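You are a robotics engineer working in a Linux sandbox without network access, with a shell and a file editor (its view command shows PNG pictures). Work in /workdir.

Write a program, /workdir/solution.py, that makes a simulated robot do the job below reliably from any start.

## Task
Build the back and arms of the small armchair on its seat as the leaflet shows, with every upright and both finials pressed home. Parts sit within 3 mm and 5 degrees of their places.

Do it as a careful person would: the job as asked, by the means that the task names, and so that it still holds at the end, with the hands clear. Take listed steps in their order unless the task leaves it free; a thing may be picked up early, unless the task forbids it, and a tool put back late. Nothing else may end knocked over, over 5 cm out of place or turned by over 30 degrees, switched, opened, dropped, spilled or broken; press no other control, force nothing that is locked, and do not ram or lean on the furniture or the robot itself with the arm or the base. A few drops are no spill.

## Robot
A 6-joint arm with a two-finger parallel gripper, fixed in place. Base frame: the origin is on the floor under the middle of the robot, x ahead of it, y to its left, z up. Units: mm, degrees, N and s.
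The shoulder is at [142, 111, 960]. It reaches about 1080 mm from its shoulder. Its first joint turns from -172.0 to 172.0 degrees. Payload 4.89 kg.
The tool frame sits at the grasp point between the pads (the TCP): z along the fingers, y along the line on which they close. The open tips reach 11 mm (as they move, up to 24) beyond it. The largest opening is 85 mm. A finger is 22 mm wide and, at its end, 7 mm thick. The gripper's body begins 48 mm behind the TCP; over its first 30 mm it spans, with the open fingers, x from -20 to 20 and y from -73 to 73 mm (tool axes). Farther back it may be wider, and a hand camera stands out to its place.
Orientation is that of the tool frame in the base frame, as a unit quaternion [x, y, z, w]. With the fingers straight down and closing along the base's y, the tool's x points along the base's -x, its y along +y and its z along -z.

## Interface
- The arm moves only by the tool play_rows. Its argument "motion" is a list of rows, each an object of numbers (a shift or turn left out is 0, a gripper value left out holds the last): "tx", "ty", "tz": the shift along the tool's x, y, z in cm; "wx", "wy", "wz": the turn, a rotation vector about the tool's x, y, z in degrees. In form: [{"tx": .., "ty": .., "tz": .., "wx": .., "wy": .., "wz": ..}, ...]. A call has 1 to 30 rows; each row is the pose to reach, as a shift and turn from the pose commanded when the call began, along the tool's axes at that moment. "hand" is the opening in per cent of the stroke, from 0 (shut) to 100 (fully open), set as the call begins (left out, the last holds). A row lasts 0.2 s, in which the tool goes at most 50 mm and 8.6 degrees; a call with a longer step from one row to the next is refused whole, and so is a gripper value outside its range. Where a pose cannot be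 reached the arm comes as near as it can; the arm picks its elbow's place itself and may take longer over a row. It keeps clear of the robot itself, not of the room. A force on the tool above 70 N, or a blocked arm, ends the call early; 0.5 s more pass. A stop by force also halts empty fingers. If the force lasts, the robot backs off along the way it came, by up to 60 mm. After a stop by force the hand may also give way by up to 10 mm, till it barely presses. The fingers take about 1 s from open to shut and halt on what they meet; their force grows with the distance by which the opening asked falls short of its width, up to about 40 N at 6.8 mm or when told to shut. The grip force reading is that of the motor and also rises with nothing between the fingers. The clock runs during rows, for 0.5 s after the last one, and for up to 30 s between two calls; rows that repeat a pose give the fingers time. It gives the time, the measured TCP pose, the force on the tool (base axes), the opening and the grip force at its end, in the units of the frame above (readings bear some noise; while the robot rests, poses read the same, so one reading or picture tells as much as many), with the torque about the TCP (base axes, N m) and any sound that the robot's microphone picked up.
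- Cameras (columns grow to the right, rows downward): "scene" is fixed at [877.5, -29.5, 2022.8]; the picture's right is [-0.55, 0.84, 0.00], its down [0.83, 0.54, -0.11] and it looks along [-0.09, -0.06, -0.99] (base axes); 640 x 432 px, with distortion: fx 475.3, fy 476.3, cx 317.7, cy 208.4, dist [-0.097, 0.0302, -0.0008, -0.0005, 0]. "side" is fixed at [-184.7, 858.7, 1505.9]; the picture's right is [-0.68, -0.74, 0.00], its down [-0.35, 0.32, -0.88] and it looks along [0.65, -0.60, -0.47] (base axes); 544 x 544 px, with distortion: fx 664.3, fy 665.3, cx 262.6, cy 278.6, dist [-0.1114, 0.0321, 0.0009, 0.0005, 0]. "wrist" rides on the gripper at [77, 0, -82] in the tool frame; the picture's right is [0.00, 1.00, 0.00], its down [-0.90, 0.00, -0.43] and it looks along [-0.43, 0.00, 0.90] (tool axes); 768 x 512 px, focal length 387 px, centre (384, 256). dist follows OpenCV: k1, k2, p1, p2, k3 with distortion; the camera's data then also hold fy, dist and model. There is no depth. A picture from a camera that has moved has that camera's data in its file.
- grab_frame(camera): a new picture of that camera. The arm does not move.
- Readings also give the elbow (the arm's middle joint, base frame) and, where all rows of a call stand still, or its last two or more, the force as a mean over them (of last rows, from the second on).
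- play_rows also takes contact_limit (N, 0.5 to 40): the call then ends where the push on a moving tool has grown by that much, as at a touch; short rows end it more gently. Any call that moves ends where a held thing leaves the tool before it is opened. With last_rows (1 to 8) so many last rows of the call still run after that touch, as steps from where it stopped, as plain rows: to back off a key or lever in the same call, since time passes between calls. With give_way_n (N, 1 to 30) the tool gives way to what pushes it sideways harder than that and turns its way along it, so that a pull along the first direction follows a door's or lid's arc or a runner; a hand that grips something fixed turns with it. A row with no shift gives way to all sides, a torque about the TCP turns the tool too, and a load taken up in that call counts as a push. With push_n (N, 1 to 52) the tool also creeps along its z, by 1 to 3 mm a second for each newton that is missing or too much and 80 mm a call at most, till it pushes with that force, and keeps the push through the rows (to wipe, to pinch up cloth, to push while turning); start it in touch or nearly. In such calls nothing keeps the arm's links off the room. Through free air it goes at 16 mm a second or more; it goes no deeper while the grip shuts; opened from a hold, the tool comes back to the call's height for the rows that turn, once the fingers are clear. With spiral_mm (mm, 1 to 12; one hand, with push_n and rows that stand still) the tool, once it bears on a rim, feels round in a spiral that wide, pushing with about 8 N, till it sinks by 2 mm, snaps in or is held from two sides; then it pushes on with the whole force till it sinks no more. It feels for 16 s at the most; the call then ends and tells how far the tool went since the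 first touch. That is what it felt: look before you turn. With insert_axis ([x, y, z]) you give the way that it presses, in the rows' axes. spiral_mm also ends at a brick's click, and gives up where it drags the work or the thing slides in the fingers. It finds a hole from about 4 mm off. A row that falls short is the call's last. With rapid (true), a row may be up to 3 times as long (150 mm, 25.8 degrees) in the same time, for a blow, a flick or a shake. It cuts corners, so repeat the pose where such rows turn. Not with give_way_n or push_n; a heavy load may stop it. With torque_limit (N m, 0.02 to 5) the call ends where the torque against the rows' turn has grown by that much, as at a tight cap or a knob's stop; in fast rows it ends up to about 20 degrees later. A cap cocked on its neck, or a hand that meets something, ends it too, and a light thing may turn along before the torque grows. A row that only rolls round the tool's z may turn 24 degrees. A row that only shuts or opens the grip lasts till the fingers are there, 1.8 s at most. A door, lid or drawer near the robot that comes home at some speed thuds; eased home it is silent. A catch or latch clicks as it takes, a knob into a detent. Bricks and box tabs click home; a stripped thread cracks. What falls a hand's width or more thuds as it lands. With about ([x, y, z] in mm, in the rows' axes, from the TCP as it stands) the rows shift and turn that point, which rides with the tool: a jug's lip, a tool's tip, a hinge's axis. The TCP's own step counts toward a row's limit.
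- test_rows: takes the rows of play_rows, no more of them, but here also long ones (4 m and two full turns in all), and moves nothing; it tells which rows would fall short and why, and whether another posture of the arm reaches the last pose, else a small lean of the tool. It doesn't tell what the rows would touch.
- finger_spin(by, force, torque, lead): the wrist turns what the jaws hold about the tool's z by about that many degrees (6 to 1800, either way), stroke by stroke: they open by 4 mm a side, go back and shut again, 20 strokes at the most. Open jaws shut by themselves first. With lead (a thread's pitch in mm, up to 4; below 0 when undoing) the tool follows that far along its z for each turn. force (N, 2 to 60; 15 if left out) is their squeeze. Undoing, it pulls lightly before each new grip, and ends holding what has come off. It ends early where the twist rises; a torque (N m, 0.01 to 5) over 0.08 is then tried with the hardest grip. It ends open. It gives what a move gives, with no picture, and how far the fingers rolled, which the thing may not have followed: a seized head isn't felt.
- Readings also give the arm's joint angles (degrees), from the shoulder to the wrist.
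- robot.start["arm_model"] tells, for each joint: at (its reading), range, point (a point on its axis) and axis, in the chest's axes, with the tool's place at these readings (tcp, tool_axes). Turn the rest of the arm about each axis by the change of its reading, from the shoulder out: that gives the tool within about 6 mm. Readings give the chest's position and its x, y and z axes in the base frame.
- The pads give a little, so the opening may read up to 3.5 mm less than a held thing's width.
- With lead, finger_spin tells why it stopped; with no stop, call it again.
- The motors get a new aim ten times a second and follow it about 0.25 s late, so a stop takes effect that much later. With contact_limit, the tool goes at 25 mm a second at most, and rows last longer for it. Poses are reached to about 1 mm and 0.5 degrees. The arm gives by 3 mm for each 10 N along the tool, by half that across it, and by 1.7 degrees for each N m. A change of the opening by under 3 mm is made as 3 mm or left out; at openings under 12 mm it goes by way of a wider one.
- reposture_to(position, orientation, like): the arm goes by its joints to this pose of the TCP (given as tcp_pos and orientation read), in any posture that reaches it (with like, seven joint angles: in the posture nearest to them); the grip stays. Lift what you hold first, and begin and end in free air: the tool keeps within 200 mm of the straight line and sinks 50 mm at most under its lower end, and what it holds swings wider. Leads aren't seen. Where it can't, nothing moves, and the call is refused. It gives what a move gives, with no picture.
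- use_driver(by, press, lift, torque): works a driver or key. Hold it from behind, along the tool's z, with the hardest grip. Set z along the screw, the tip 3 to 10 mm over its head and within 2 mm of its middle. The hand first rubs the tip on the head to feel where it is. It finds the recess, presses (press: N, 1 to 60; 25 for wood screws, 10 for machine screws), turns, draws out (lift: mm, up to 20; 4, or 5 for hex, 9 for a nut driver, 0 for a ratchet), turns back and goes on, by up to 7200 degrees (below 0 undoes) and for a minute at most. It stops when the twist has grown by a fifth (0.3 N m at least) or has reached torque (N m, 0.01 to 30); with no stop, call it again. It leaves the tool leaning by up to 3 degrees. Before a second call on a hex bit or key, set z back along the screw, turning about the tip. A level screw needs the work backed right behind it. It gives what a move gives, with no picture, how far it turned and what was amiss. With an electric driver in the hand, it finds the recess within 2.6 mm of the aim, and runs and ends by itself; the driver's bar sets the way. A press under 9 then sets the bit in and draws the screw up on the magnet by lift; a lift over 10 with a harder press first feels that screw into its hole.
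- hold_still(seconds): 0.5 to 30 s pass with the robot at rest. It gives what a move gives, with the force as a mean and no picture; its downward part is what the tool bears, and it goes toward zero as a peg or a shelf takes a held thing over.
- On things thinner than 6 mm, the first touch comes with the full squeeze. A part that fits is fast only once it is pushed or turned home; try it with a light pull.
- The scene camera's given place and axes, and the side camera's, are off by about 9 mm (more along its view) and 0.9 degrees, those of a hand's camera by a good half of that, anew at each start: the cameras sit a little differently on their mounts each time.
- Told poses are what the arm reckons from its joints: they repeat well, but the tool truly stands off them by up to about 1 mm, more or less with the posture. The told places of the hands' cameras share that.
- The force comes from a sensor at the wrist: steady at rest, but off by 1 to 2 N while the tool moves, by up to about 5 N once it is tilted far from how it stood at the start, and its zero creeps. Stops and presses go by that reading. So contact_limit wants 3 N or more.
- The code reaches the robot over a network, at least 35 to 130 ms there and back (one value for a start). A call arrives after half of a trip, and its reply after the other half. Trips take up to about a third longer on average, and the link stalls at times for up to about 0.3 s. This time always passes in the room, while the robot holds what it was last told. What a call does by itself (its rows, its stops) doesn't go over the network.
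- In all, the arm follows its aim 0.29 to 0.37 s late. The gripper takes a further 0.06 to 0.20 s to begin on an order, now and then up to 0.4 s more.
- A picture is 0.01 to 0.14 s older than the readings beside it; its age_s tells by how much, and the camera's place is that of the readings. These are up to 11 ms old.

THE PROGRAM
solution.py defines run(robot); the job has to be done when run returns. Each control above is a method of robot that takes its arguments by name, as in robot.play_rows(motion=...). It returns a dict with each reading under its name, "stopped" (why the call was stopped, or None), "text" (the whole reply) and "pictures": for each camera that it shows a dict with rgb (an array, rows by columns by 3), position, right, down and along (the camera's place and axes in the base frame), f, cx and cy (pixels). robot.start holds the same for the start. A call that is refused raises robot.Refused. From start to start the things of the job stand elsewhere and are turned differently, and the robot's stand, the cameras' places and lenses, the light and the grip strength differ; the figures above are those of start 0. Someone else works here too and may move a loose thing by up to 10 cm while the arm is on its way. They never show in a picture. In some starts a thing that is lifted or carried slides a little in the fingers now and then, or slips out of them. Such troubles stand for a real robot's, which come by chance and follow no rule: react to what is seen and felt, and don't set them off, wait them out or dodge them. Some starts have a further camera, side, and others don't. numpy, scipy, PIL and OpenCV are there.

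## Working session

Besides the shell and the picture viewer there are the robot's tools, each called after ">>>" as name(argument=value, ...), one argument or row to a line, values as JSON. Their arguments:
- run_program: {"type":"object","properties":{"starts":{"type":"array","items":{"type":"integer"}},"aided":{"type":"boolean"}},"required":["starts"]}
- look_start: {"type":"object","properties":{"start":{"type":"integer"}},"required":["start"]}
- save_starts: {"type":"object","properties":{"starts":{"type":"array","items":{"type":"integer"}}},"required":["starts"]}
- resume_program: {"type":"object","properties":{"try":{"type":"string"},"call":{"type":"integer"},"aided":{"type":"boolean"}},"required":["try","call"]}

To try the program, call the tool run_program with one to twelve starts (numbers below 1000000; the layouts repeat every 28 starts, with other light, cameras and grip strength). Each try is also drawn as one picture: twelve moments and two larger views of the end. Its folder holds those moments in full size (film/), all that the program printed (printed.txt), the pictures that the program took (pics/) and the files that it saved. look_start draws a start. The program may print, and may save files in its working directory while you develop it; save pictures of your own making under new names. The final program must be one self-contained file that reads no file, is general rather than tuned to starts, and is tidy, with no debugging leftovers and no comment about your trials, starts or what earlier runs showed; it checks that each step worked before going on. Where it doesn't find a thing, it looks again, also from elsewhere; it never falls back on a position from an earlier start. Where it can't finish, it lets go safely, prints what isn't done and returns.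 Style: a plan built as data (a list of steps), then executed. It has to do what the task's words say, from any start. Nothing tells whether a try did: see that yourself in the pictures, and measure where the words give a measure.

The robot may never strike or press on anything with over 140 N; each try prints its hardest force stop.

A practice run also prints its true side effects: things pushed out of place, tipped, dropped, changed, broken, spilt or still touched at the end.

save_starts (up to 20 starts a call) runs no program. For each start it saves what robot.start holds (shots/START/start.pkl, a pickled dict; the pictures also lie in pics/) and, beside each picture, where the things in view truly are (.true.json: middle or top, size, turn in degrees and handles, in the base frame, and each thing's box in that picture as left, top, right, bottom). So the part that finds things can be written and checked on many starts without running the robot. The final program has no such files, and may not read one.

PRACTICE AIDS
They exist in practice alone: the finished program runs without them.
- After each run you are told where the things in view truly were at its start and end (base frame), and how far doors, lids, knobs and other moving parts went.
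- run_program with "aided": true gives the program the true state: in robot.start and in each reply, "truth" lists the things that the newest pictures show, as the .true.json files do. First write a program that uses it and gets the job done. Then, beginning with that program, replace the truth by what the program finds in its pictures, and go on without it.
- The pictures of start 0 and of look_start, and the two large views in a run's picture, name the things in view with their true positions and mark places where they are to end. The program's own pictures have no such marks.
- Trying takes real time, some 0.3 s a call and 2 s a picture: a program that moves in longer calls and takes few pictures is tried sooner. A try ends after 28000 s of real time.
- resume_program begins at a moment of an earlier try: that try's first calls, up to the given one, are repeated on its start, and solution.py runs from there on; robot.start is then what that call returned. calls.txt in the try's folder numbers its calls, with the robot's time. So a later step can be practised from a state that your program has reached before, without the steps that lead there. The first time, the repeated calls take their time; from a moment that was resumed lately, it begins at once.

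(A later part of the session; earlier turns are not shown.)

```bash
cd /workdir; ls -la . dev runs; cat dev/build.sh; wc -l dev/*.py; cat dev/p1_geometry.py
```

```text
.:
total 88
drwxr-xr-x  7 agent agent  4096 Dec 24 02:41 .
drwxr-xr-x 22 root  root   4096 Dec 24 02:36 ..
drwxr-xr-x  2 agent agent  4096 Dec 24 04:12 dev
drwxr-xr-x  2 agent agent  4096 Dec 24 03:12 pics
drwxr-xr-x 15 agent agent  4096 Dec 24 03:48 runs
drwxr-xr-x 30 agent agent  4096 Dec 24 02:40 shots
-rw-r--r--  1 agent agent 60333 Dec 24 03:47 solution.py
drwxr-xr-x  3 agent agent  4096 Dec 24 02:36 start0

dev:
total 144
drwxr-xr-x 2 agent agent  4096 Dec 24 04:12 .
drwxr-xr-x 7 agent agent  4096 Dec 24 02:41 ..
-rw-r--r-- 1 agent agent  3241 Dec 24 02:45 ba1.py
-rw-r--r-- 1 agent agent  4298 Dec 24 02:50 base.py
-rwxr-xr-x 1 agent agent   332 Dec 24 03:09 build.sh
-rw-r--r-- 1 agent agent  2592 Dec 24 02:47 coarse.py
-rw-r--r-- 1 agent agent   176 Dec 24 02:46 he0.npy
-rw-r--r-- 1 agent agent  4209 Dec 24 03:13 mock.py
-rw-r--r-- 1 agent agent  1176 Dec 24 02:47 outl.py
-rw-r--r-- 1 agent agent 10277 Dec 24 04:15 p1_geometry.py
-rw-r--r-- 1 agent agent 13949 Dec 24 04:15 p2_vision.py
-rw-r--r-- 1 agent agent 10211 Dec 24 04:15 p3_motion.py
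-rw-r--r-- 1 agent agent  3607 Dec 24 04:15 p4_job.py
-rw-r--r-- 1 agent agent  1024 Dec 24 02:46 prof.py
-rw-r--r-- 1 agent agent  1633 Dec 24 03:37 prof2.py
-rw-r--r-- 1 agent agent  1343 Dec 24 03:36 rect.py
-rw-r--r-- 1 agent agent  3724 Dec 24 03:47 res.py
-rwxr-xr-x 1 agent agent   328 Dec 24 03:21 resume.sh
-rw-r--r-- 1 agent agent  2933 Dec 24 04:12 shapefit.py
-rw-r--r-- 1 agent agent  1679 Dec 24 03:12 show.py
-rw-r--r-- 1 agent agent   971 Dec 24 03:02 t_col.py
-rw-r--r-- 1 agent agent  1327 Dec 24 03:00 t_scene.py
-rw-r--r-- 1 agent agent  1406 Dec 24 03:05 t_survey.py
-rw-r--r-- 1 agent agent  5384 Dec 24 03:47 tail.py
-rw-r--r-- 1 agent agent   718 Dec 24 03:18 x_drag.py
-rw-r--r-- 1 agent agent   320 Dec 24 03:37 x_sp.py

runs:
total 60
drwxr-xr-x 15 agent agent 4096 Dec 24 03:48 .
drwxr-xr-x  7 agent agent 4096 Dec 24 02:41 ..
drwxr-xr-x  3 agent agent 4096 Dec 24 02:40 003_start1
drwxr-xr-x  4 agent agent 4096 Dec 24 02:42 004_start0
drwxr-xr-x  4 agent agent 4096 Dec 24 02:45 005_start0
drwxr-xr-x  4 agent agent 4096 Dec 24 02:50 006_start0
drwxr-xr-x  4 agent agent 4096 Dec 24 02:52 007_start0
drwxr-xr-x  4 agent agent 4096 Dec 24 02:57 008_start0
drwxr-xr-x  4 agent agent 4096 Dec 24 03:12 009_start0
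drwxr-xr-x  4 agent agent 4096 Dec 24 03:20 010_start11
drwxr-xr-x  4 agent agent 4096 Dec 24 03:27 011_start1
drwxr-xr-x  4 agent agent 4096 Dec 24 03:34 011_start2
drwxr-xr-x  4 agent agent 4096 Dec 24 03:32 011_start5
drwxr-xr-x  3 agent agent 4096 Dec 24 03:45 012_start1
drwxr-xr-x  4 agent agent 4096 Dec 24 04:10 013_start5
#!/bin/bash
cd /workdir
python - "$@" <<'P'
import sys
parts=[open(f'dev/{n}.py').read().strip('\n') for n in ('p1_geometry','p2_vision','p3_motion','p4_job')]
text='\n\n\n'.join(parts)+'\n'
for extra in sys.argv[1:]:
    text+=open(f'dev/{extra}.py').read()
open('solution.py','w').write(text)
compile(text,'solution.py','exec')
P
   67 dev/ba1.py
  104 dev/base.py
   42 dev/coarse.py
   64 dev/mock.py
   18 dev/outl.py
  250 dev/p1_geometry.py
  288 dev/p2_vision.py
  231 dev/p3_motion.py
   77 dev/p4_job.py
   16 dev/prof.py
   24 dev/prof2.py
   23 dev/rect.py
    2 dev/res.py
   44 dev/shapefit.py
   27 dev/show.py
   14 dev/t_col.py
   18 dev/t_scene.py
   20 dev/t_survey.py
  152 dev/tail.py
   18 dev/x_drag.py
    7 dev/x_sp.py
 1506 total
"""Builds the back and arms of the small armchair on its seat, in the leaflet's order.

The fixed camera finds things roughly; the wrist camera, calibrated on the seat's holes, finds them
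exactly, both where they lie and in the fingers. Units: mm, degrees, N. Poses are 4x4 matrices.
"""
from dataclasses import dataclass, field
from functools import lru_cache
from itertools import product, takewhile

import cv2
import numpy as np
from scipy.ndimage import gaussian_filter1d, map_coordinates
from scipy.optimize import least_squares
from scipy.spatial.transform import Rotation


class Trouble(Exception):
    """A step did not work out, but may if tried again."""


class DeadEnd(Exception):
    """The job can't be taken further."""


# ---------------------------------------------------------------- frames

UP = np.array([0.0, 0.0, 1.0])
FINGERS_DOWN = np.diag([-1.0, 1.0, -1.0, 1.0])
inverse = np.linalg.inv
norm = np.linalg.norm


def frame(x=0.0, y=0.0, z=0.0, yaw=0.0, lean=0.0, roll=0.0):
    """A pose; a positive lean swings its downward axis toward its heading."""
    pose = np.eye(4)
    pose[:3, :3] = Rotation.from_euler("ZYX", [yaw, -lean, roll], degrees=True).as_matrix()
    pose[:3, 3] = x, y, z
    return pose


def coordinates(pose):
    """The arguments of frame() that give this pose."""
    yaw, pitch, roll = Rotation.from_matrix(pose[:3, :3]).as_euler("ZYX", degrees=True)
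    return np.array([*pose[:3, 3], yaw, -pitch, roll])


def nudge(step):
    """The pose of a shift and a rotation vector."""
    pose = np.eye(4)
    pose[:3, :3] = Rotation.from_rotvec(step[3:], degrees=True).as_matrix()
    pose[:3, 3] = step[:3]
    return pose


def difference(a, b):
    """The shift and rotation vector that lead from pose a to pose b, in a's axes."""
    step = inverse(a) @ b
    return np.r_[step[:3, 3], Rotation.from_matrix(step[:3, :3]).as_rotvec(degrees=True)]


def moved(pose, points):
    return np.asarray(points, float) @ pose[:3, :3].T + pose[:3, 3]


def raised(pose, height):
    return frame(z=height) @ pose


def unit(vectors):
    return vectors / norm(vectors, axis=-1, keepdims=True)


def wrapped(angle):
    return (angle + 180) % 360 - 180


def arc(x, y, radius, first=0, last=360, count=12):
    angles = np.radians(np.linspace(first, last, count, endpoint=last - first < 360))
    return np.c_[x + radius * np.cos(angles), y + radius * np.sin(angles)]


def at_height(outline, z):
    return np.c_[outline, np.broadcast_to(z, len(outline))]


def mirrored(half):
    return np.vstack([half, half[::-1] * [1, -1]])


def rectangle(x, y, length, width):
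    return np.array([[1, 1], [-1, 1], [-1, -1], [1, -1]]) * [length / 2, width / 2] + [x, y]


# ---------------------------------------------------------------- the kit

class Board:
    """A flat part: an anticlockwise outline, raised from z = 0 to its height."""

    def __init__(self, name, outline, height, bevel=0.0, convex_pieces=None):
        self.name, self.height, self.bevel = name, height, bevel
        self.pieces = [self.solid(piece, height) for piece in convex_pieces or [outline]]
        sides = np.roll(outline, -1, axis=0) - outline
        lengths = norm(sides, axis=1)
        marks = np.arange(1.0, lengths.sum(), 3.0)
        index = np.searchsorted(np.cumsum(lengths), marks)
        back = (np.cumsum(lengths)[index] - marks)[:, None]
        along = unit(sides[index])
        self.rim = outline[index] + sides[index] - back * along
        self.outward = at_height(along[:, ::-1] * [1, -1], 0)
        self.points = at_height(self.rim, 0)
        self.centre = np.r_[self.rim.mean(axis=0), height / 2]

    @staticmethod
    def solid(outline, height):
        return np.vstack([at_height(outline, 0), at_height(outline, height)])

    def silhouette(self, eye):
        """Points on the contour as seen from the eye, and their outward directions."""
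        side_shows = np.sum((eye[:2] - self.rim) * self.outward[:, :2], axis=1) > 0
        return at_height(self.rim, np.where(side_shows, self.bevel, self.height - self.bevel)), self.outward


class Turning:
    """A turned part: (height, radius) pairs from its foot up, and the height it is held at."""

    def __init__(self, name, profile, held_at):
        self.name, self.held_at = name, held_at
        self.profile = np.array(profile, float)
        self.height = self.profile[-1, 0]
        rings = [at_height(arc(0, 0, radius), z) for z, radius in profile]
        self.pieces = [np.vstack(pair) for pair in zip(rings, rings[1:])]
        self.points = np.vstack(rings)
        marks = np.arange(3, self.height - 3, min(2.0, self.height / 30))
        self.marks = marks[(np.abs(self.radius(marks + 6) - self.radius(marks - 2)) < 1.6) | (self.height < 50)]
        shoulders = [z for (below, inner), (z, outer) in zip(profile, profile[1:]) if z - below < 1 and outer > inner]
        self.ends = [(z, sign, np.vstack([at_height(arc(0, 0, self.radius(z - sign * step), count=72), z - sign * step)
                                          for step in (0, 0.8, 1.7, 3, 5, 8, 12)]))
                     for z, sign in [(0, -1), (self.height, 1)] + [(z, -1) for z in shoulders]]

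    def radius(self, z):
        return np.interp(z, *self.profile.T)

    def silhouette(self, eye):
        """Points on the contour as seen from the eye, and their outward directions."""
        side = np.cross(unit(-eye * [1, 1, 0]), UP)
        points = [np.outer(sign * self.radius(self.marks), side) + np.outer(self.marks, UP) for sign in (-1, 1)]
        outward = [np.tile(sign * side, (len(self.marks), 1)) for sign in (-1, 1)]
        for z, sign, skin in self.ends:
            sight = unit(z * UP - eye)
            fan = arc(0, 0, 1, -60, 60, 15) @ [sign * unit(UP - sight * sight[2]), side]
            seen = (skin - eye) / ((skin - eye) @ sight)[:, None]
            points.append(skin[np.argmax(seen @ fan.T, axis=0)])
            outward.append(fan)
        return np.vstack(points), np.vstack(outward)


def bow(y):
    """How far the chair's back curves out behind the line of its posts."""
    return 26 * (1 - (y / 120) ** 2)


def bowed(y, offset):
    return np.c_[bow(y) + offset, y]


def rail_outline(y):
    return np.vstack([bowed(y, 10.3), bowed(y, -10.3)[::-1]])


def tenon(radius, shoulder):
    return [(0, radius - 1.7), (1.7, radius), (HOLE_DEPTH, radius), (HOLE_DEPTH + 0.1, shoulder)]


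HOLE_DEPTH = 16
LONG_SPINDLE = Turning("long spindle", tenon(4.95, 6.6) + [(33, 6.6), (75, 7.5), (205, 4), (228, 4), (230, 2.5)], 100)
BACK_POST = Turning("back post", tenon(6.95, 10.4) + [(23, 10.4), (28, 9.2), (48, 12), (63, 12.8), (106, 8.9), (113, 12.1),
                                                      (121, 12.1), (121.1, 8), (182, 8), (212, 6), (269, 6), (271, 5)], 116)
SHORT_SPINDLE = Turning("short spindle", tenon(4.95, 6.6) + [(29, 6.6), (58, 7.5), (121, 6), (121.1, 4), (130, 4),
                                                             (132, 2.5)], 100)
ARM_STUMP = Turning("arm stump", tenon(5.95, 9) + [(23, 9), (27, 8), (46, 10.6), (60, 11.1), (103, 8), (115, 9), (121, 9),
                                                   (121.1, 5), (130, 5), (132, 3.5)], 100)
FINIAL = Turning("ball finial", [(0, 9), (4, 9.5), (6.5, 8.5), (10, 11.8), (16.5, 13.4), (23, 11.8),
                                 (28, 7), (30, 1)], 17)
CHAIR_ARM = Board("chair arm", mirrored(np.vstack([arc(0.8, 0.1, 16.3, 0, 89), arc(-174.4, 0.1, 20.3, 89, 180)])), 18, 1.5)
RAIL_STATIONS = np.linspace(-141.5, 141.5, 25)
CREST_RAIL = Board("crest rail", rail_outline(RAIL_STATIONS), 42, 1,
                   [rail_outline(RAIL_STATIONS[i:i + 3]) for i in range(0, 24, 2)])
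TALL_RACK = Board("tall rack", rectangle(0, 0, 220, 110), 36)
SHORT_RACK = Board("short rack", rectangle(0, 0, 170, 110), 36)
SEAT = Board("seat", mirrored(np.vstack([bowed(np.linspace(0.1, 120, 9), 26), arc(-2, 120, 29, 25, 90),
                                         arc(-174, 119, 30, 90, 180)])), 22)
SEAT.pieces += [Board.solid(cleat * [1, sign], 14) for sign in (-1, 1) for cleat in (
    rectangle(-26, 158, 44, 18), rectangle(-133, 158, 44, 18), rectangle(59, 43, 18, 44), rectangle(-213, 43, 18, 44))]
LEAFLET = Board("leaflet", rectangle(0, 0, 174, 420), 277)
LEAFLET.pieces = [at_height(rectangle(x, 0, 14.5, 420), 1.6 * (rectangle(x, 0, 14.5, 420)[:, 0] + 87))
                  for x in np.linspace(-80, 80, 12)]

# What each rack holds, as (shape, x, y, z) in the rack's frame.
STOCK = {
    TALL_RACK: [(LONG_SPINDLE, -84, 0, 8)] + [(shape, x, y, 8) for shape, x in (
        (LONG_SPINDLE, -28), (LONG_SPINDLE, 28), (BACK_POST, 84)) for y in (-28, 28)],
    SHORT_RACK: [(shape, x, y, z) for shape, x, z in (
        (FINIAL, -56, 36), (SHORT_SPINDLE, 0, 8), (ARM_STUMP, 56, 8)) for y in (-28, 28)],
}

# The seat's frame lies on the table midway between the posts, x toward the back.
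FOOT = SEAT.height - HOLE_DEPTH
SIDES = (-120, 120)
SPINDLE_ROW = (-76, -38, 0, 38, 76)
SEAT_HOLES = np.array([(bow(y), y, 5) for y in SPINDLE_ROW]
                      + [(x, y, radius) for x, radius in ((0, 7), (-83, 5), (-166, 6)) for y in SIDES])
POST_TOP = FOOT + BACK_POST.height
ARM_LEVEL = FOOT + 121
RAIL_LEVEL = FOOT + 216
FINIAL_LEVEL = POST_TOP - 12
TABLE_HEIGHT = 740
NOWHERE = frame(-3000)


@dataclass(eq=False)
class Thing:
    """Something on the table; its pose is relative to its carrier, if it has one."""
    shape: object
    pose: np.ndarray = field(default_factory=lambda: NOWHERE)
    carrier: object = None
    load: list = field(default_factory=list)

    @property
    def place(self):
        return self.pose if self.carrier is None else self.carrier.place @ self.pose

    def put(self, pose, carrier=None):
        if self.carrier is not None:
            self.carrier.load.remove(self)
        self.pose, self.carrier = pose, carrier
        if carrier is not None:
            carrier.load.append(self)

    def pieces(self):
        """Its convex pieces and those of its load, in its own frame."""
        return self.shape.pieces + [moved(part.pose, piece) for part in self.load for piece in part.pieces()]


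def stocked_rack(shape):
    rack = Thing(shape)
    for part, x, y, z in STOCK[shape]:
        Thing(part).put(frame(x, y, z), rack)
    return rack
```

```bash
cd /workdir; cat dev/p2_vision.py
```

```text
# ---------------------------------------------------------------- seeing

TABLE_AREA = (480, -900, 1220, 760)
TABLE_TINT = (-0.16, -0.07)
FINGER_ROW = 288


class View:
    """A picture with its camera; rows from `last_row` on are hidden by the fingers."""

    def __init__(self, picture, last_row=None):
        self.told = np.eye(4)
        axes = np.array([picture["right"], picture["down"], picture["along"]], float).T
        self.told[:3, :3] = Rotation.from_matrix(axes).as_matrix()
        self.told[:3, 3] = picture["position"]
        self.pose = self.told
        self.focus = np.array([picture["f"], picture.get("fy", picture["f"])])
        self.centre = np.array([picture["cx"], picture["cy"]])
        self.distortion = picture.get("dist", np.zeros(5))
        self.rgb = np.asarray(picture["rgb"], np.float32)
        self.size = np.array([self.rgb.shape[1], last_row or self.rgb.shape[0]])

    @property
    def eye(self):
        return self.pose[:3, 3]

    def project(self, points):
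        local = (np.asarray(points) - self.eye) @ self.pose[:3, :3]
        x, y = np.moveaxis(local[..., :2] / np.maximum(local[..., 2:], 1), -1, 0)
        k1, k2, p1, p2, k3 = self.distortion
        r2 = np.minimum(x * x + y * y, 2)
        gain = 1 + r2 * (k1 + r2 * (k2 + r2 * k3))
        bent = np.stack([x * gain + 2 * p1 * x * y + p2 * (r2 + 2 * x * x),
                         y * gain + 2 * p2 * x * y + p1 * (r2 + 2 * y * y)], axis=-1)
        return bent * self.focus + self.centre

    def shows(self, pixels, border=2):
        return np.all((pixels > border) & (pixels < self.size - border), axis=-1)

    @staticmethod
    def sample(image, pixels):
        return map_coordinates(image, [pixels[..., 1], pixels[..., 0]], order=1, mode="nearest")

    def tints(self):
        """Red over green and red over blue, counted from the table's own colour."""
        red, green, blue = np.moveaxis(cv2.GaussianBlur(self.rgb, (0, 0), 0.6) + 6, -1, 0)
        tints = np.stack([(red - green) / (red + green), (red - blue) / (red + blue)], axis=-1)
        table = tints[tints[..., 0] < -0.09]
        return np.moveaxis(tints - (np.median(table, axis=0) if len(table) > 5000 else TABLE_TINT), -1, 0)

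    def woodness(self):
        """1 on wood, -1 on anything else."""
        over_green, over_blue = self.tints()
        return np.clip(np.minimum((over_green - 0.14) / 0.04, (over_blue - 0.15) / 0.05), -1, 1)

    def greenness(self):
        """1 on the bare table, 0 on anything else."""
        over_green, over_blue = self.tints()
        return 1.0 * ((over_green < 0.055) & (np.abs(over_blue) < 0.1))

    def brightness(self):
        return cv2.GaussianBlur(self.rgb[..., 1:].mean(axis=2), (0, 0), 0.5)


class Chart:
    """A grid over a level plane."""

    def __init__(self, area, cell, z=0.0):
        self.corner, self.cell, self.z = np.array(area[:2], float), cell, z
        x, y = np.meshgrid(np.arange(area[0], area[2], cell), np.arange(area[1], area[3], cell))
        self.points = np.stack([x, y, np.full(x.shape, float(z))], axis=-1)
        self.shape = x.shape

    @classmethod
    def around(cls, point, span, cell, z=0.0):
        half = cell * np.ceil(span / cell)
        return cls((*(point[:2] - half), *(point[:2] + half + cell / 2)), cell, z)

    def lay_out(self, view, image):
        """The image as it falls on the plane, and 0 where the view doesn't reach."""
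        pixels = view.project(self.points)
        return (view.sample(image, pixels) * view.shows(pixels, 0)).astype(np.float32)

    def paint(self, image, points, value):
        hull = cv2.convexHull(np.round((points[:, :2] - self.corner) / self.cell * 16).astype(np.int32))
        cv2.fillConvexPoly(image, hull, float(value), shift=4)

    def shadow(self, pieces, pose, eye):
        """The cells that the pieces hide from the eye."""
        mask = np.zeros(self.shape, np.float32)
        for piece in pieces:
            sight = moved(pose, piece) - eye
            self.paint(mask, eye + sight * np.clip((self.z - eye[2]) / np.minimum(sight[:, 2:], -1), 0, 8), 1)
        return mask

    def grown(self, image, margin):
        size = 2 * int(round(margin / self.cell)) + 1
        return cv2.dilate(image, cv2.getStructuringElement(cv2.MORPH_ELLIPSE, (size, size)))

    def best_match(self, image, stencils, allowed=1):
        """The (score, x, y, yaw) at which one of the stencils, keyed by yaw, fits best."""
        best = (-np.inf, 0, 0, 0)
        for yaw, stencil in stencils:
            scores = cv2.filter2D(image, -1, stencil, borderType=cv2.BORDER_CONSTANT) * allowed
            cell = np.unravel_index(np.argmax(scores), scores.shape)
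            best = max(best, (float(scores[cell]), *self.points[cell][:2], float(yaw)))
        return best


def match_shape(chart, wood, pieces, yaws, eye, anchor=None, within=np.inf):
    """Finds pieces on a chart of woodness, as they would look at the anchor or right under the eye.

    Returns the share of them that fits, and their pose.
    """
    anchor = eye if anchor is None else anchor
    base = frame(*anchor[:2], chart.z)
    reach = max(norm(piece[:, :2], axis=1).max() for piece in pieces)
    height = max(piece[:, 2].max() for piece in pieces)
    slant = (norm(anchor[:2] - eye[:2]) + reach) * height / max(eye[2] - chart.z - height, 100)
    patch = Chart.around(anchor, reach + slant + 25, chart.cell, chart.z)

    def inside(yaw):
        return patch.shadow(pieces, base @ frame(yaw=yaw), eye)

    def stencil(yaw):
        mask = inside(yaw)
        return mask - 0.5 * (patch.grown(mask, 16) - patch.grown(mask, 4))

    allowed = norm(chart.points[..., :2] - anchor[:2], axis=-1) < within
    score, x, y, yaw = chart.best_match(wood, ((yaw, stencil(yaw)) for yaw in yaws), allowed)
    return score / np.abs(stencil(yaw)).sum(), frame(x, y, chart.z, yaw)


def match_holes(view, near, z):
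    """The seat's pose to a few mm, by the pattern of its dark holes."""
    chart = Chart.around(near, 330, 2.0, z + SEAT.height)
    light = chart.lay_out(view, view.brightness())
    ground = cv2.medianBlur(np.clip(light, 0, 255).astype(np.uint8), 15).astype(np.float32)
    on_wood = cv2.medianBlur((chart.lay_out(view, view.woodness()) > 0).astype(np.uint8), 15)
    dark = cv2.GaussianBlur(np.clip(1 - light / (ground + 1), 0, 0.6) * on_wood, (0, 0), 1.2)
    patch = Chart.around(np.zeros(2), 215, chart.cell)

    def stencil(yaw):
        mask = np.zeros(patch.shape, np.float32)
        for x, y, _ in moved(frame(yaw=yaw), SEAT_HOLES):
            patch.paint(mask, arc(x, y, 2), 1)
        return mask / mask.sum()

    score, x, y, yaw = chart.best_match(dark, ((yaw, stencil(yaw)) for yaw in range(-180, 180, 2)))
    return frame(x, y, z, yaw) if score > 0.25 else None


def hole_centre(view, light, guess, radius):
    """The pixel at the middle of a seat hole's rim, or None where it doesn't show clearly."""
    patch = Chart.around(guess, 13, 0.5, guess[2])
    if not view.shows(view.project(patch.points)).all():
        return None
    values = patch.lay_out(view, light)
    ground = np.median(values)
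    if values.min() > 0.6 * ground:
        return None
    blurred = cv2.GaussianBlur(np.minimum(values, 0.8 * ground), (0, 0), 5)
    centre = patch.points[np.unravel_index(blurred.argmin(), blurred.shape)].copy()
    spokes = at_height(arc(0, 0, 1, count=48), 0)
    radii = np.arange(radius + 4, radius - 3, -0.1)
    for _ in range(3):
        values = view.sample(light, view.project(centre + spokes[:, None] * radii[:, None]))
        fall = -gaussian_filter1d(values, 2.5, axis=1, order=1)
        past_rim = np.cumsum(values < 0.86 * np.median(values[:, :8]), axis=1) > 0
        steepest = np.argmax(past_rim[:, :-1] & (np.diff(fall, axis=1) <= 0), axis=1)
        rim = (centre + spokes * radii[steepest, None])[steepest > 0, :2]
        if len(rim) < 40:
            return None
        circle = least_squares(lambda c: norm(rim - c[:2], axis=1) - c[2], [*centre[:2], radius],
                               loss="soft_l1", f_scale=0.15)
        centre[:2] = circle.x[:2]
    clear = np.median(np.abs(circle.fun)) < 0.3 and abs(circle.x[2] - radius) < 0.7
    return view.project(centre) if clear else None


def calibrate(views, seat):
    """Fits the wrist camera's true mounting and the seat's pose to the holes in all views."""
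    holes = at_height(SEAT_HOLES[:, :2], SEAT.height)
    sightings = []
    for view in views:
        light = view.brightness()
        for hole, radius in zip(holes, SEAT_HOLES[:, 2]):
            pixel = hole_centre(view, light, moved(seat, hole), radius)
            if pixel is not None:
                sightings.append((view, hole, pixel))
    if len(sightings) < 4 * len(views):
        raise Trouble("the seat's holes don't show clearly")

    def misfit(x):
        pose = seat @ frame(*x[6:])
        for view in views:
            view.pose = view.told @ nudge(x[:6])
        errors = [view.project(moved(pose, hole)) - pixel for view, hole, pixel in sightings]
        return np.r_[np.ravel(errors), x[:3] / 10, x[3:6], (pose[2, 3] - TABLE_HEIGHT) / 2]

    fit = least_squares(misfit, np.zeros(10), loss="soft_l1", f_scale=0.5)
    return nudge(fit.x[:6]), seat @ frame(*fit.x[6:]), np.median(np.abs(misfit(fit.x)))


def find_edges(view, pixels, normals, span, on_green):
    """How far along each normal the clearest edge lies, and whether there is one."""
    steps = np.arange(-span - 2, span + 2.01, 0.25)
    lines = pixels[:, None] + normals[:, None] * steps[:, None]
    colours = np.stack([view.sample(view.rgb[..., c], lines) for c in range(3)], axis=-1)
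    slopes = 4 * gaussian_filter1d(colours, 3, axis=1, order=1)
    strength = slopes[..., 1] - slopes[..., 0] if on_green else norm(slopes, axis=-1) / 2
    peaks = (strength >= np.roll(strength, 1, axis=1)) & (strength > np.roll(strength, -1, axis=1))
    peaks &= np.abs(steps) <= span
    best = np.argmax(peaks * np.sqrt(np.maximum(strength, 0)) * np.exp(-0.5 * (steps / span) ** 2), axis=1)
    rows = np.arange(len(best))
    before, peak, after = (strength[rows, np.clip(best + k, 0, len(steps) - 1)] for k in (-1, 0, 1))
    offsets = steps[best] + 0.125 * (after - before) / np.maximum(2 * peak - before - after, 1e-6)
    return offsets, peaks[rows, best] & (peak > 1.5)


def fit_contour(view, shape, pose, spread, span, on_green=False, pivot=np.zeros(3), above=-np.inf):
    """Refines a pose by the shape's contour; returns it and the share of the contour that fits.

    spread: the expected error of each shift and turn about the pivot; span: the search in pixels;
    above: the height in the shape's frame below which it is hidden.
    """
    about = frame(*pivot)
    x = np.zeros(7)  # the last unknown is how far blur pushes all edges outward

    def posed(x):
        return pose @ about @ nudge(x[:6] * spread) @ inverse(about)

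    for search in (span, span, max(span / 2, 2), max(span / 4, 2), 2):
        eye = moved(inverse(posed(x)), view.eye)
        points, outward = shape.silhouette(eye)
        pixels, along, away = (view.project(moved(posed(x), points + 0.1 * step))
                               for step in (0, unit(np.cross(outward, points - eye)), outward))
        normals = unit(along - pixels)[:, ::-1] * [1, -1]
        normals *= np.sign(np.sum(normals * (away - pixels), axis=1))[:, None]
        offsets, clear = find_edges(view, pixels, normals, search, on_green)
        shown = view.shows(pixels, 4) & (points[:, 2] > above)
        points, normals, edges = (a[shown & clear] for a in (points, normals, pixels + normals * offsets[:, None]))

        def misfit(x):
            return np.sum((view.project(moved(posed(x), points)) - edges) * normals, axis=1) + 0.5 * x[6]

        for _ in range(5):
            errors = misfit(x)
            slopes = np.stack([(misfit(x + 1e-3 * axis) - errors) / 1e-3 for axis in np.eye(7)], axis=1)
            weighted = slopes.T / (1 + (errors / (search / 4)) ** 2) / search
            x = x - np.linalg.solve(weighted @ slopes + np.eye(7), weighted @ errors + x)
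    return posed(x), np.sum(np.abs(misfit(x)) < 1.2) / max(shown.sum(), 20)


def table_top(view):
    """A chart of the table's area, and the cells of it that the table covers."""
    chart = Chart(TABLE_AREA, 4.0, TABLE_HEIGHT)
    green = (chart.lay_out(view, view.greenness()) > 0.5).astype(np.uint8)
    _, labels, stats, _ = cv2.connectedComponentsWithStats(cv2.morphologyEx(green, cv2.MORPH_OPEN, np.ones((7, 7))))
    areas = stats[:, cv2.CC_STAT_AREA]
    if len(areas) < 2:
        raise Trouble("the table isn't to be seen")
    top = np.zeros(chart.shape, np.float32)
    chart.paint(top, chart.points[(labels > 0) & (areas[labels] > areas[1:].max() / 5)], 1)
    return chart, top


class Survey:
    """Where a picture shows wood on the table."""

    def __init__(self, view, chart, top):
        self.view, self.chart = view, chart
        wood = chart.lay_out(view, view.woodness())
        self.wood = np.where(chart.grown(top, 30) > 0, wood, -1)
        self.paper = top * np.where((chart.lay_out(view, view.greenness()) > 0.5) | (wood > 0), -1, 1).astype(np.float32)

    def discount(self, thing):
        """Leaves a known thing out of later searches."""
        known = self.chart.grown(self.chart.shadow(thing.pieces(), thing.place, self.view.eye), 6) > 0
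        self.wood[known] = np.minimum(self.wood[known], 0)

    def find(self, thing):
        """The pose of the best match and the share of it that fits."""
        image = self.paper if thing.shape is LEAFLET else self.wood
        _, pose = match_shape(self.chart, image, thing.shape.pieces, range(0, 360, 6), self.view.eye)
        yaws = coordinates(pose)[3] + np.add.outer([0, 180], np.arange(-12, 13, 2)).ravel()
        share, pose = match_shape(self.chart, image, thing.pieces(), yaws, self.view.eye, pose[:3, 3], 200)
        return pose, share
```

```bash
cd /workdir; cat dev/p3_motion.py; cat dev/p4_job.py
```

```text
# ---------------------------------------------------------------- moving

BASE_AXIS = np.array([60.0, 0.0, 960.0])
ARM_LENGTH, WRIST_OFFSET, WRIST_LINK, TOOL_LENGTH = 817.0, 134.0, 99.7, 241.7
CAMERA = np.array([77.0, 0.0, -82.0])
SIGHT = unit(np.array([-0.16, 0.0, 1.0]))
STROKE = 85.0


def tool_pose(point, yaw, lean):
    """The fingers at a point, leaning toward a heading, with the camera behind them."""
    return frame(*point, yaw, lean) @ FINGERS_DOWN


def backed(pose, distance):
    return pose @ frame(z=-distance)


def bearing(point):
    return np.degrees(np.arctan2(point[1] - BASE_AXIS[1], point[0] - BASE_AXIS[0]))


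def viewing_pose(target, yaw, lean, distance):
    """The tool pose that has the target in the middle of the picture's free part."""
    return tool_pose(target, yaw, lean) @ frame(*-(CAMERA + distance * SIGHT))


def in_sight(pose, points):
    """Whether the wrist camera shows all points clear of the fingers from this tool pose."""
    x, y, z = (moved(inverse(pose), points) - CAMERA).T
    return np.all((x < 0.09 * z) & (x > -0.52 * z) & (np.abs(y) < 0.85 * z))


def posture(pose):
    """The arm at this tool pose: spare reach, first joint, wrist bend, last joint, wrist housings."""
    axis = pose[:3, 2]
    wrist = pose[:3, 3] - TOOL_LENGTH * axis - BASE_AXIS
    swing = np.arctan2(wrist[1], wrist[0]) - np.arcsin(min(WRIST_OFFSET / norm(wrist[:2]), 1))
    left = np.array([-np.sin(swing), np.cos(swing), 0])
    out = unit(np.cross(axis, left))
    housings = wrist - WRIST_LINK * out - np.outer([0, 0.5, 1], WRIST_OFFSET * left)
    roll = -np.degrees(np.arctan2(-out @ pose[:3, 1], -out @ pose[:3, 0]))
    return (ARM_LENGTH - norm(housings[2]), np.degrees(swing), np.degrees(np.arccos(left @ axis)), roll,
            np.vstack([housings, wrist - WRIST_LINK / 2 * out, wrist]) + BASE_AXIS)


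def reachable(pose, spare=8):
    slack, _, bend, roll, _ = posture(pose)
    return spare < slack < 600 and 22 < bend < 158 and abs(roll) < 164


def block(low, high):
    axes = [np.linspace(a, b, int(np.ceil((b - a) / 9)) + 1) for a, b in zip(low, high)]
    return np.stack(np.meshgrid(*axes), axis=-1).reshape(-1, 3)


def tip_reach(gap):
    """How far the finger tips stand out beyond the TCP."""
    return 24 - 13 * (gap / STROKE) ** 2


@lru_cache(maxsize=None)
def hand_points(gap):
    """Points all over the gripper and its camera, in the tool frame."""
    tip, half = tip_reach(gap), gap / 2
    stations = np.array([(tip, 11, half + 7.5), (tip - 20, 11, half + 8), (tip - 36, 12, half + 16),
                         (tip - 46, 14, half + 31), (tip - 57, 19, half + 35),
                         (-58 - gap / 4, 19, 62 + gap / 8), (-98, 19, 62 + gap / 8)])
    levels = np.arange(tip, -98, -4)
    depths, widths = (np.interp(-levels, -stations[:, 0], column) for column in stations.T[1:])
    finger = np.vstack([block((-depth, half, z), (depth, width, z)) for z, depth, width in zip(levels, depths, widths)])
    body = np.vstack([at_height(arc(0, 0, 40, count=20), z) for z in range(-95, -250, -12)])
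    return np.vstack([finger, finger * [1, -1, 1], body,
                      block((-56, -18, -125), (-32, 18, -76)), block((40, -14, -122), (98, 14, -80))])


class Relief:
    """The height of everything on the table, for keeping the hand clear."""

    def __init__(self, table, things):
        self.chart = Chart(TABLE_AREA, 3.0)
        self.table = table
        self.heights = np.full(self.chart.shape, table, np.float32)
        pieces = [moved(thing.place, piece) for thing in things for piece in thing.shape.pieces]
        for piece in sorted(pieces, key=lambda piece: piece[:, 2].max()):
            self.chart.paint(self.heights, piece, piece[:, 2].max())
        self.widened = {}

    def room(self, points, margin):
        """The least height of the points over anything within the margin around them."""
        if margin not in self.widened:
            self.widened[margin] = self.chart.grown(self.heights, margin)
        cells = np.round((points[:, 1::-1] - self.chart.corner[::-1]) / self.chart.cell).astype(int)
        rows, columns = np.clip(cells, 0, np.array(self.chart.shape) - 1).T
        return (points[:, 2] - self.widened[margin][rows, columns]).min()

    def allows(self, pose, points, margin, over=None, spare=8):
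        """Whether the arm reaches this pose with these points of the tool frame and its wrist clear."""
        return (reachable(pose, spare) and self.room(posture(pose)[4], 70) > 70
                and self.room(moved(pose, points), margin) > (margin if over is None else over))

    def leeway(self, poses, points):
        """The widest margin that the hand has at all these poses, or 0."""
        fitting = takewhile(lambda margin: all(self.allows(pose, points, margin, 2) for pose in poses), (3, 6, 9, 12))
        return max(fitting, default=0)


def hand_coordinates(pose):
    """Coordinates of a tool pose, with the yaw counted the way the last joint can turn to it."""
    values = coordinates(pose @ FINGERS_DOWN)
    _, swing, _, roll, _ = posture(pose)
    values[3] = swing - roll + wrapped(values[3] - swing + roll)
    return values


def between(a, b, step, turn, eased=False):
    """Tool poses on the line between two sets of hand coordinates."""
    count = max(norm(b[:3] - a[:3]) / step, np.abs(b[3:] - a[3:]).sum() / turn)
    count = int(count * (1.6 if eased else 1)) + 1 + eased
    shares = np.arange(1, count + 1) / count
    if eased:
        shares = (1 - np.cos(np.pi * shares)) / 2
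    return [frame(*(a + share * (b - a))) @ FINGERS_DOWN for share in shares]


def route(start, goal, relief, points):
    """Corners of a free way: straight, or else up, drawn in toward the base as need be, and down."""
    a, b = hand_coordinates(start), hand_coordinates(goal)
    known = {}

    def free(first, last, margin):
        key = (*first, *last, margin)
        if key not in known:
            known[key] = all(relief.allows(pose, points, margin, spare=2) for pose in between(first, last, 9, 3))
        return known[key]

    def ways_out(end, height):
        for pull in (0, 60, 120, 200, 280):
            top = end - np.r_[pull * unit(end[:2] - BASE_AXIS[:2]), min(end[2] - height, 0), 0, 0, 0]
            for share in (1, 0.5, 0) if pull else (1,):
                corner = np.r_[end[:2], end[2] + share * (top[2] - end[2]), end[3:]]
                if free(end, corner, 2) and free(corner, top, 2) and free(top, top, 24):
                    yield pull, [corner, top]
                    break

    if free(a, b, 24):
        return [a, b]
    for height in relief.table + np.arange(90, 480, 40):
        pairs = [(pull_a + pull_b, [a, *out, *back[::-1], b])
                 for pull_a, out in ways_out(a, height) for pull_b, back in ways_out(b, height)]
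        for _, corners in sorted(pairs, key=lambda pair: pair[0]):
            if free(corners[2], corners[3], 24):
                return corners
    raise Trouble("there is no free way for the hand")


class Hand:
    """The gripper, moved relative to its measured pose."""

    def __init__(self, robot):
        self.robot, self.reading = robot, robot.start
        self.heard = ""
        self.load = []

    @property
    def place(self):
        pose = frame(*self.reading["tcp_pos"])
        pose[:3, :3] = Rotation.from_quat(self.reading["orientation"]).as_matrix()
        return pose

    @property
    def gap(self):
        return self.reading["finger_gap"]

    @property
    def force(self):
        return np.array(self.reading.get("mean force", self.reading["contact_force"]))

    def play(self, steps, **options):
        """Plays shifts and turns in the tool's axes; returns whether they ran to their end."""
        names = ("tx", "ty", "tz", "wx", "wy", "wz")
        rows = [dict(zip(names, map(float, step / [10, 10, 10, 1, 1, 1]))) for step in np.array(steps)]
        self.reading = self.robot.play_rows(motion=rows, **options)
        self.heard += str(self.reading.get("heard", ""))
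        return not self.reading["stopped"]

    def glide(self, goal, step=40, **options):
        """Moves straight through free air."""
        poses = between(hand_coordinates(self.place), hand_coordinates(goal), step, 7, eased=True)
        for first in range(0, len(poses), 28):
            steps = [difference(self.place, pose) for pose in poses[first:first + 28]]
            if not self.play(steps + steps[-1:] * 2, **options):
                raise Trouble(f"the hand was {self.reading['stopped']}")
        if norm(self.place[:3, 3] - goal[:3, 3]) > 12:
            raise Trouble("the hand fell short of its goal")

    def settle(self, goal):
        """Glides gently to the goal and trims off what error is left."""
        for _ in range(3):
            self.glide(goal, 12, contact_limit=8)
            error = difference(self.place, goal)
            if norm(error[:3]) < 0.7 and norm(error[3:]) < 0.3:
                return

    def shift(self, way, step, limit=None):
        """Moves by a vector in base axes; returns False where the push against it grew by the limit."""
        count = int(norm(way) / step) + 1
        local = np.r_[way @ self.place[:3, :3], 0, 0, 0] / count
        before = self.force
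        for done in range(0, count, 27):
            steps = [local * (k + 1) for k in range(min(27, count - done))]
            if not self.play(steps + steps[-1:] * 3, **({"contact_limit": limit} if limit else {})):
                return False
            if limit and (before - self.force) @ unit(way) > limit - 1:
                return False
        return True

    def spiral(self):
        """Feels round for a hole under what it holds."""
        self.play(np.zeros((3, 6)), push_n=9.0, spiral_mm=4.5, insert_axis=(-UP @ self.place[:3, :3]).tolist())

    def relax(self, free_force):
        """Gives way until the force is back at its value in free air."""
        for _ in range(4):
            push = self.force - free_force
            if norm(push) < 3.5:
                return
            self.shift(push * [0.2, 0.2, 0.4], 3)

    def set_gap(self, gap):
        self.play(np.zeros((7, 6)), hand=float(min(100, 100 * gap / STROKE)))
# ---------------------------------------------------------------- choosing grips

APPROACH = 75
LIFT = 45
HOVER = 25


@dataclass(frozen=True, eq=False)
class Grip:
    """A tool pose in a part's frame, the part's width there, and how little the grip is liked.

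    With a roll, the hand comes in leaning sideways and the part tips to suit as the fingers shut.
    """
    pose: np.ndarray
    width: float
    cost: float = 0.0
    roll: float = 0.0

    @property
    def opening(self):
        return round(self.width + 12 + abs(self.roll) / 2)

    @property
    def entry(self):
        return self.pose @ frame(roll=self.roll)


def tip_grip(point, yaw, lean, width, cost, roll=0):
    """A grip that has the lowest edge of the finger tips at a point."""
    tips = tool_pose(point, yaw, lean) @ frame(-11 * np.sign(lean))
    return Grip(backed(tips, tip_reach(width)), width, cost, roll)


@lru_cache(maxsize=None)
def grips(shape, makeshift=False):
    """Ways to hold a part, best first; makeshift ones only serve to bring it nearer."""
    if shape is CHAIR_ARM and makeshift:
        found = [tip_grip((x, 0, 3), yaw, lean, 33 - x * 0.046, abs(x + 95) / 15 + abs(lean) / 15)
                 for x, yaw, lean in product(range(-170, 0, 25), (0, 180), range(-45, 46, 15))]
    elif shape is CHAIR_ARM:
        found = [tip_grip((x, 0, 3), 0, lean, 33 - x * 0.046, abs(x + 125) / 15 + abs(lean) / 15)
                 for x, lean in product((-125, -110, -145), (-15, 0, 10, 20, 30))]
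    elif shape is CREST_RAIL:
        found = [tip_grip((bow(y), y, 12), side + np.degrees(np.arctan(y / 277)), lean, 20.5,
                          abs(y) / 15 + abs(lean) / 15 + abs(roll) / 5, roll)
                 for y, side, lean, roll in product(range(-90, 91, 30 if makeshift else 15), (-90, 90),
                                                    range(-45, 46, 15), (0, -8, 8, -16, 16) if makeshift else (0,))]
    elif shape is FINIAL:
        found = [tip_grip((x, 0, 3), 0, lean, 26, abs(lean - 30) / 5) for x, lean in ((-5, 30), (-7, 20), (-2, 40))]
    else:
        found = [Grip(backed(tool_pose(shape.held_at * UP, 0, 45), 8), 2 * shape.radius(shape.held_at))]
    return sorted(found, key=lambda grip: grip.cost)


def roomiest(relief, place, tool, opening, lift, spins):
    """A part's pose, spun about its axis if it may be, and the room that this leaves the hand."""
    def leeway(pose):
        way_in = [backed(pose @ tool, APPROACH * share) for share in (0, 1 / 3, 2 / 3, 1)]
        return relief.leeway([raised(pose @ tool, lift), *way_in], hand_points(opening))

    poses = [frame(*place[:3, 3], bearing(place[:3, 3]) + turn) for turn in sorted(range(-75, 76, 5), key=abs)]
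    return max(((pose, leeway(pose)) for pose in (poses if spins else [place])), key=lambda pair: pair[1])


def choose_grip(relief, shape, source, target, lift, makeshift=False):
    """The best grip that works at both places, with the part's poses there, or None."""
    best, best_cost, spins = None, np.inf, isinstance(shape, Turning)
    for grip in grips(shape, makeshift):
        if grip.cost - 2 < best_cost:
            start, room = roomiest(relief, source, grip.entry, grip.opening, LIFT, spins)
            if room and target is not None:
                end, room = min((target, room), roomiest(relief, target, grip.pose, grip.opening, lift, spins),
                                key=lambda pair: pair[1]) if False else (None, room)
            cost = grip.cost - room / 6
            if room and cost < best_cost:
                best, best_cost = (grip, start, end), cost
    return best
```

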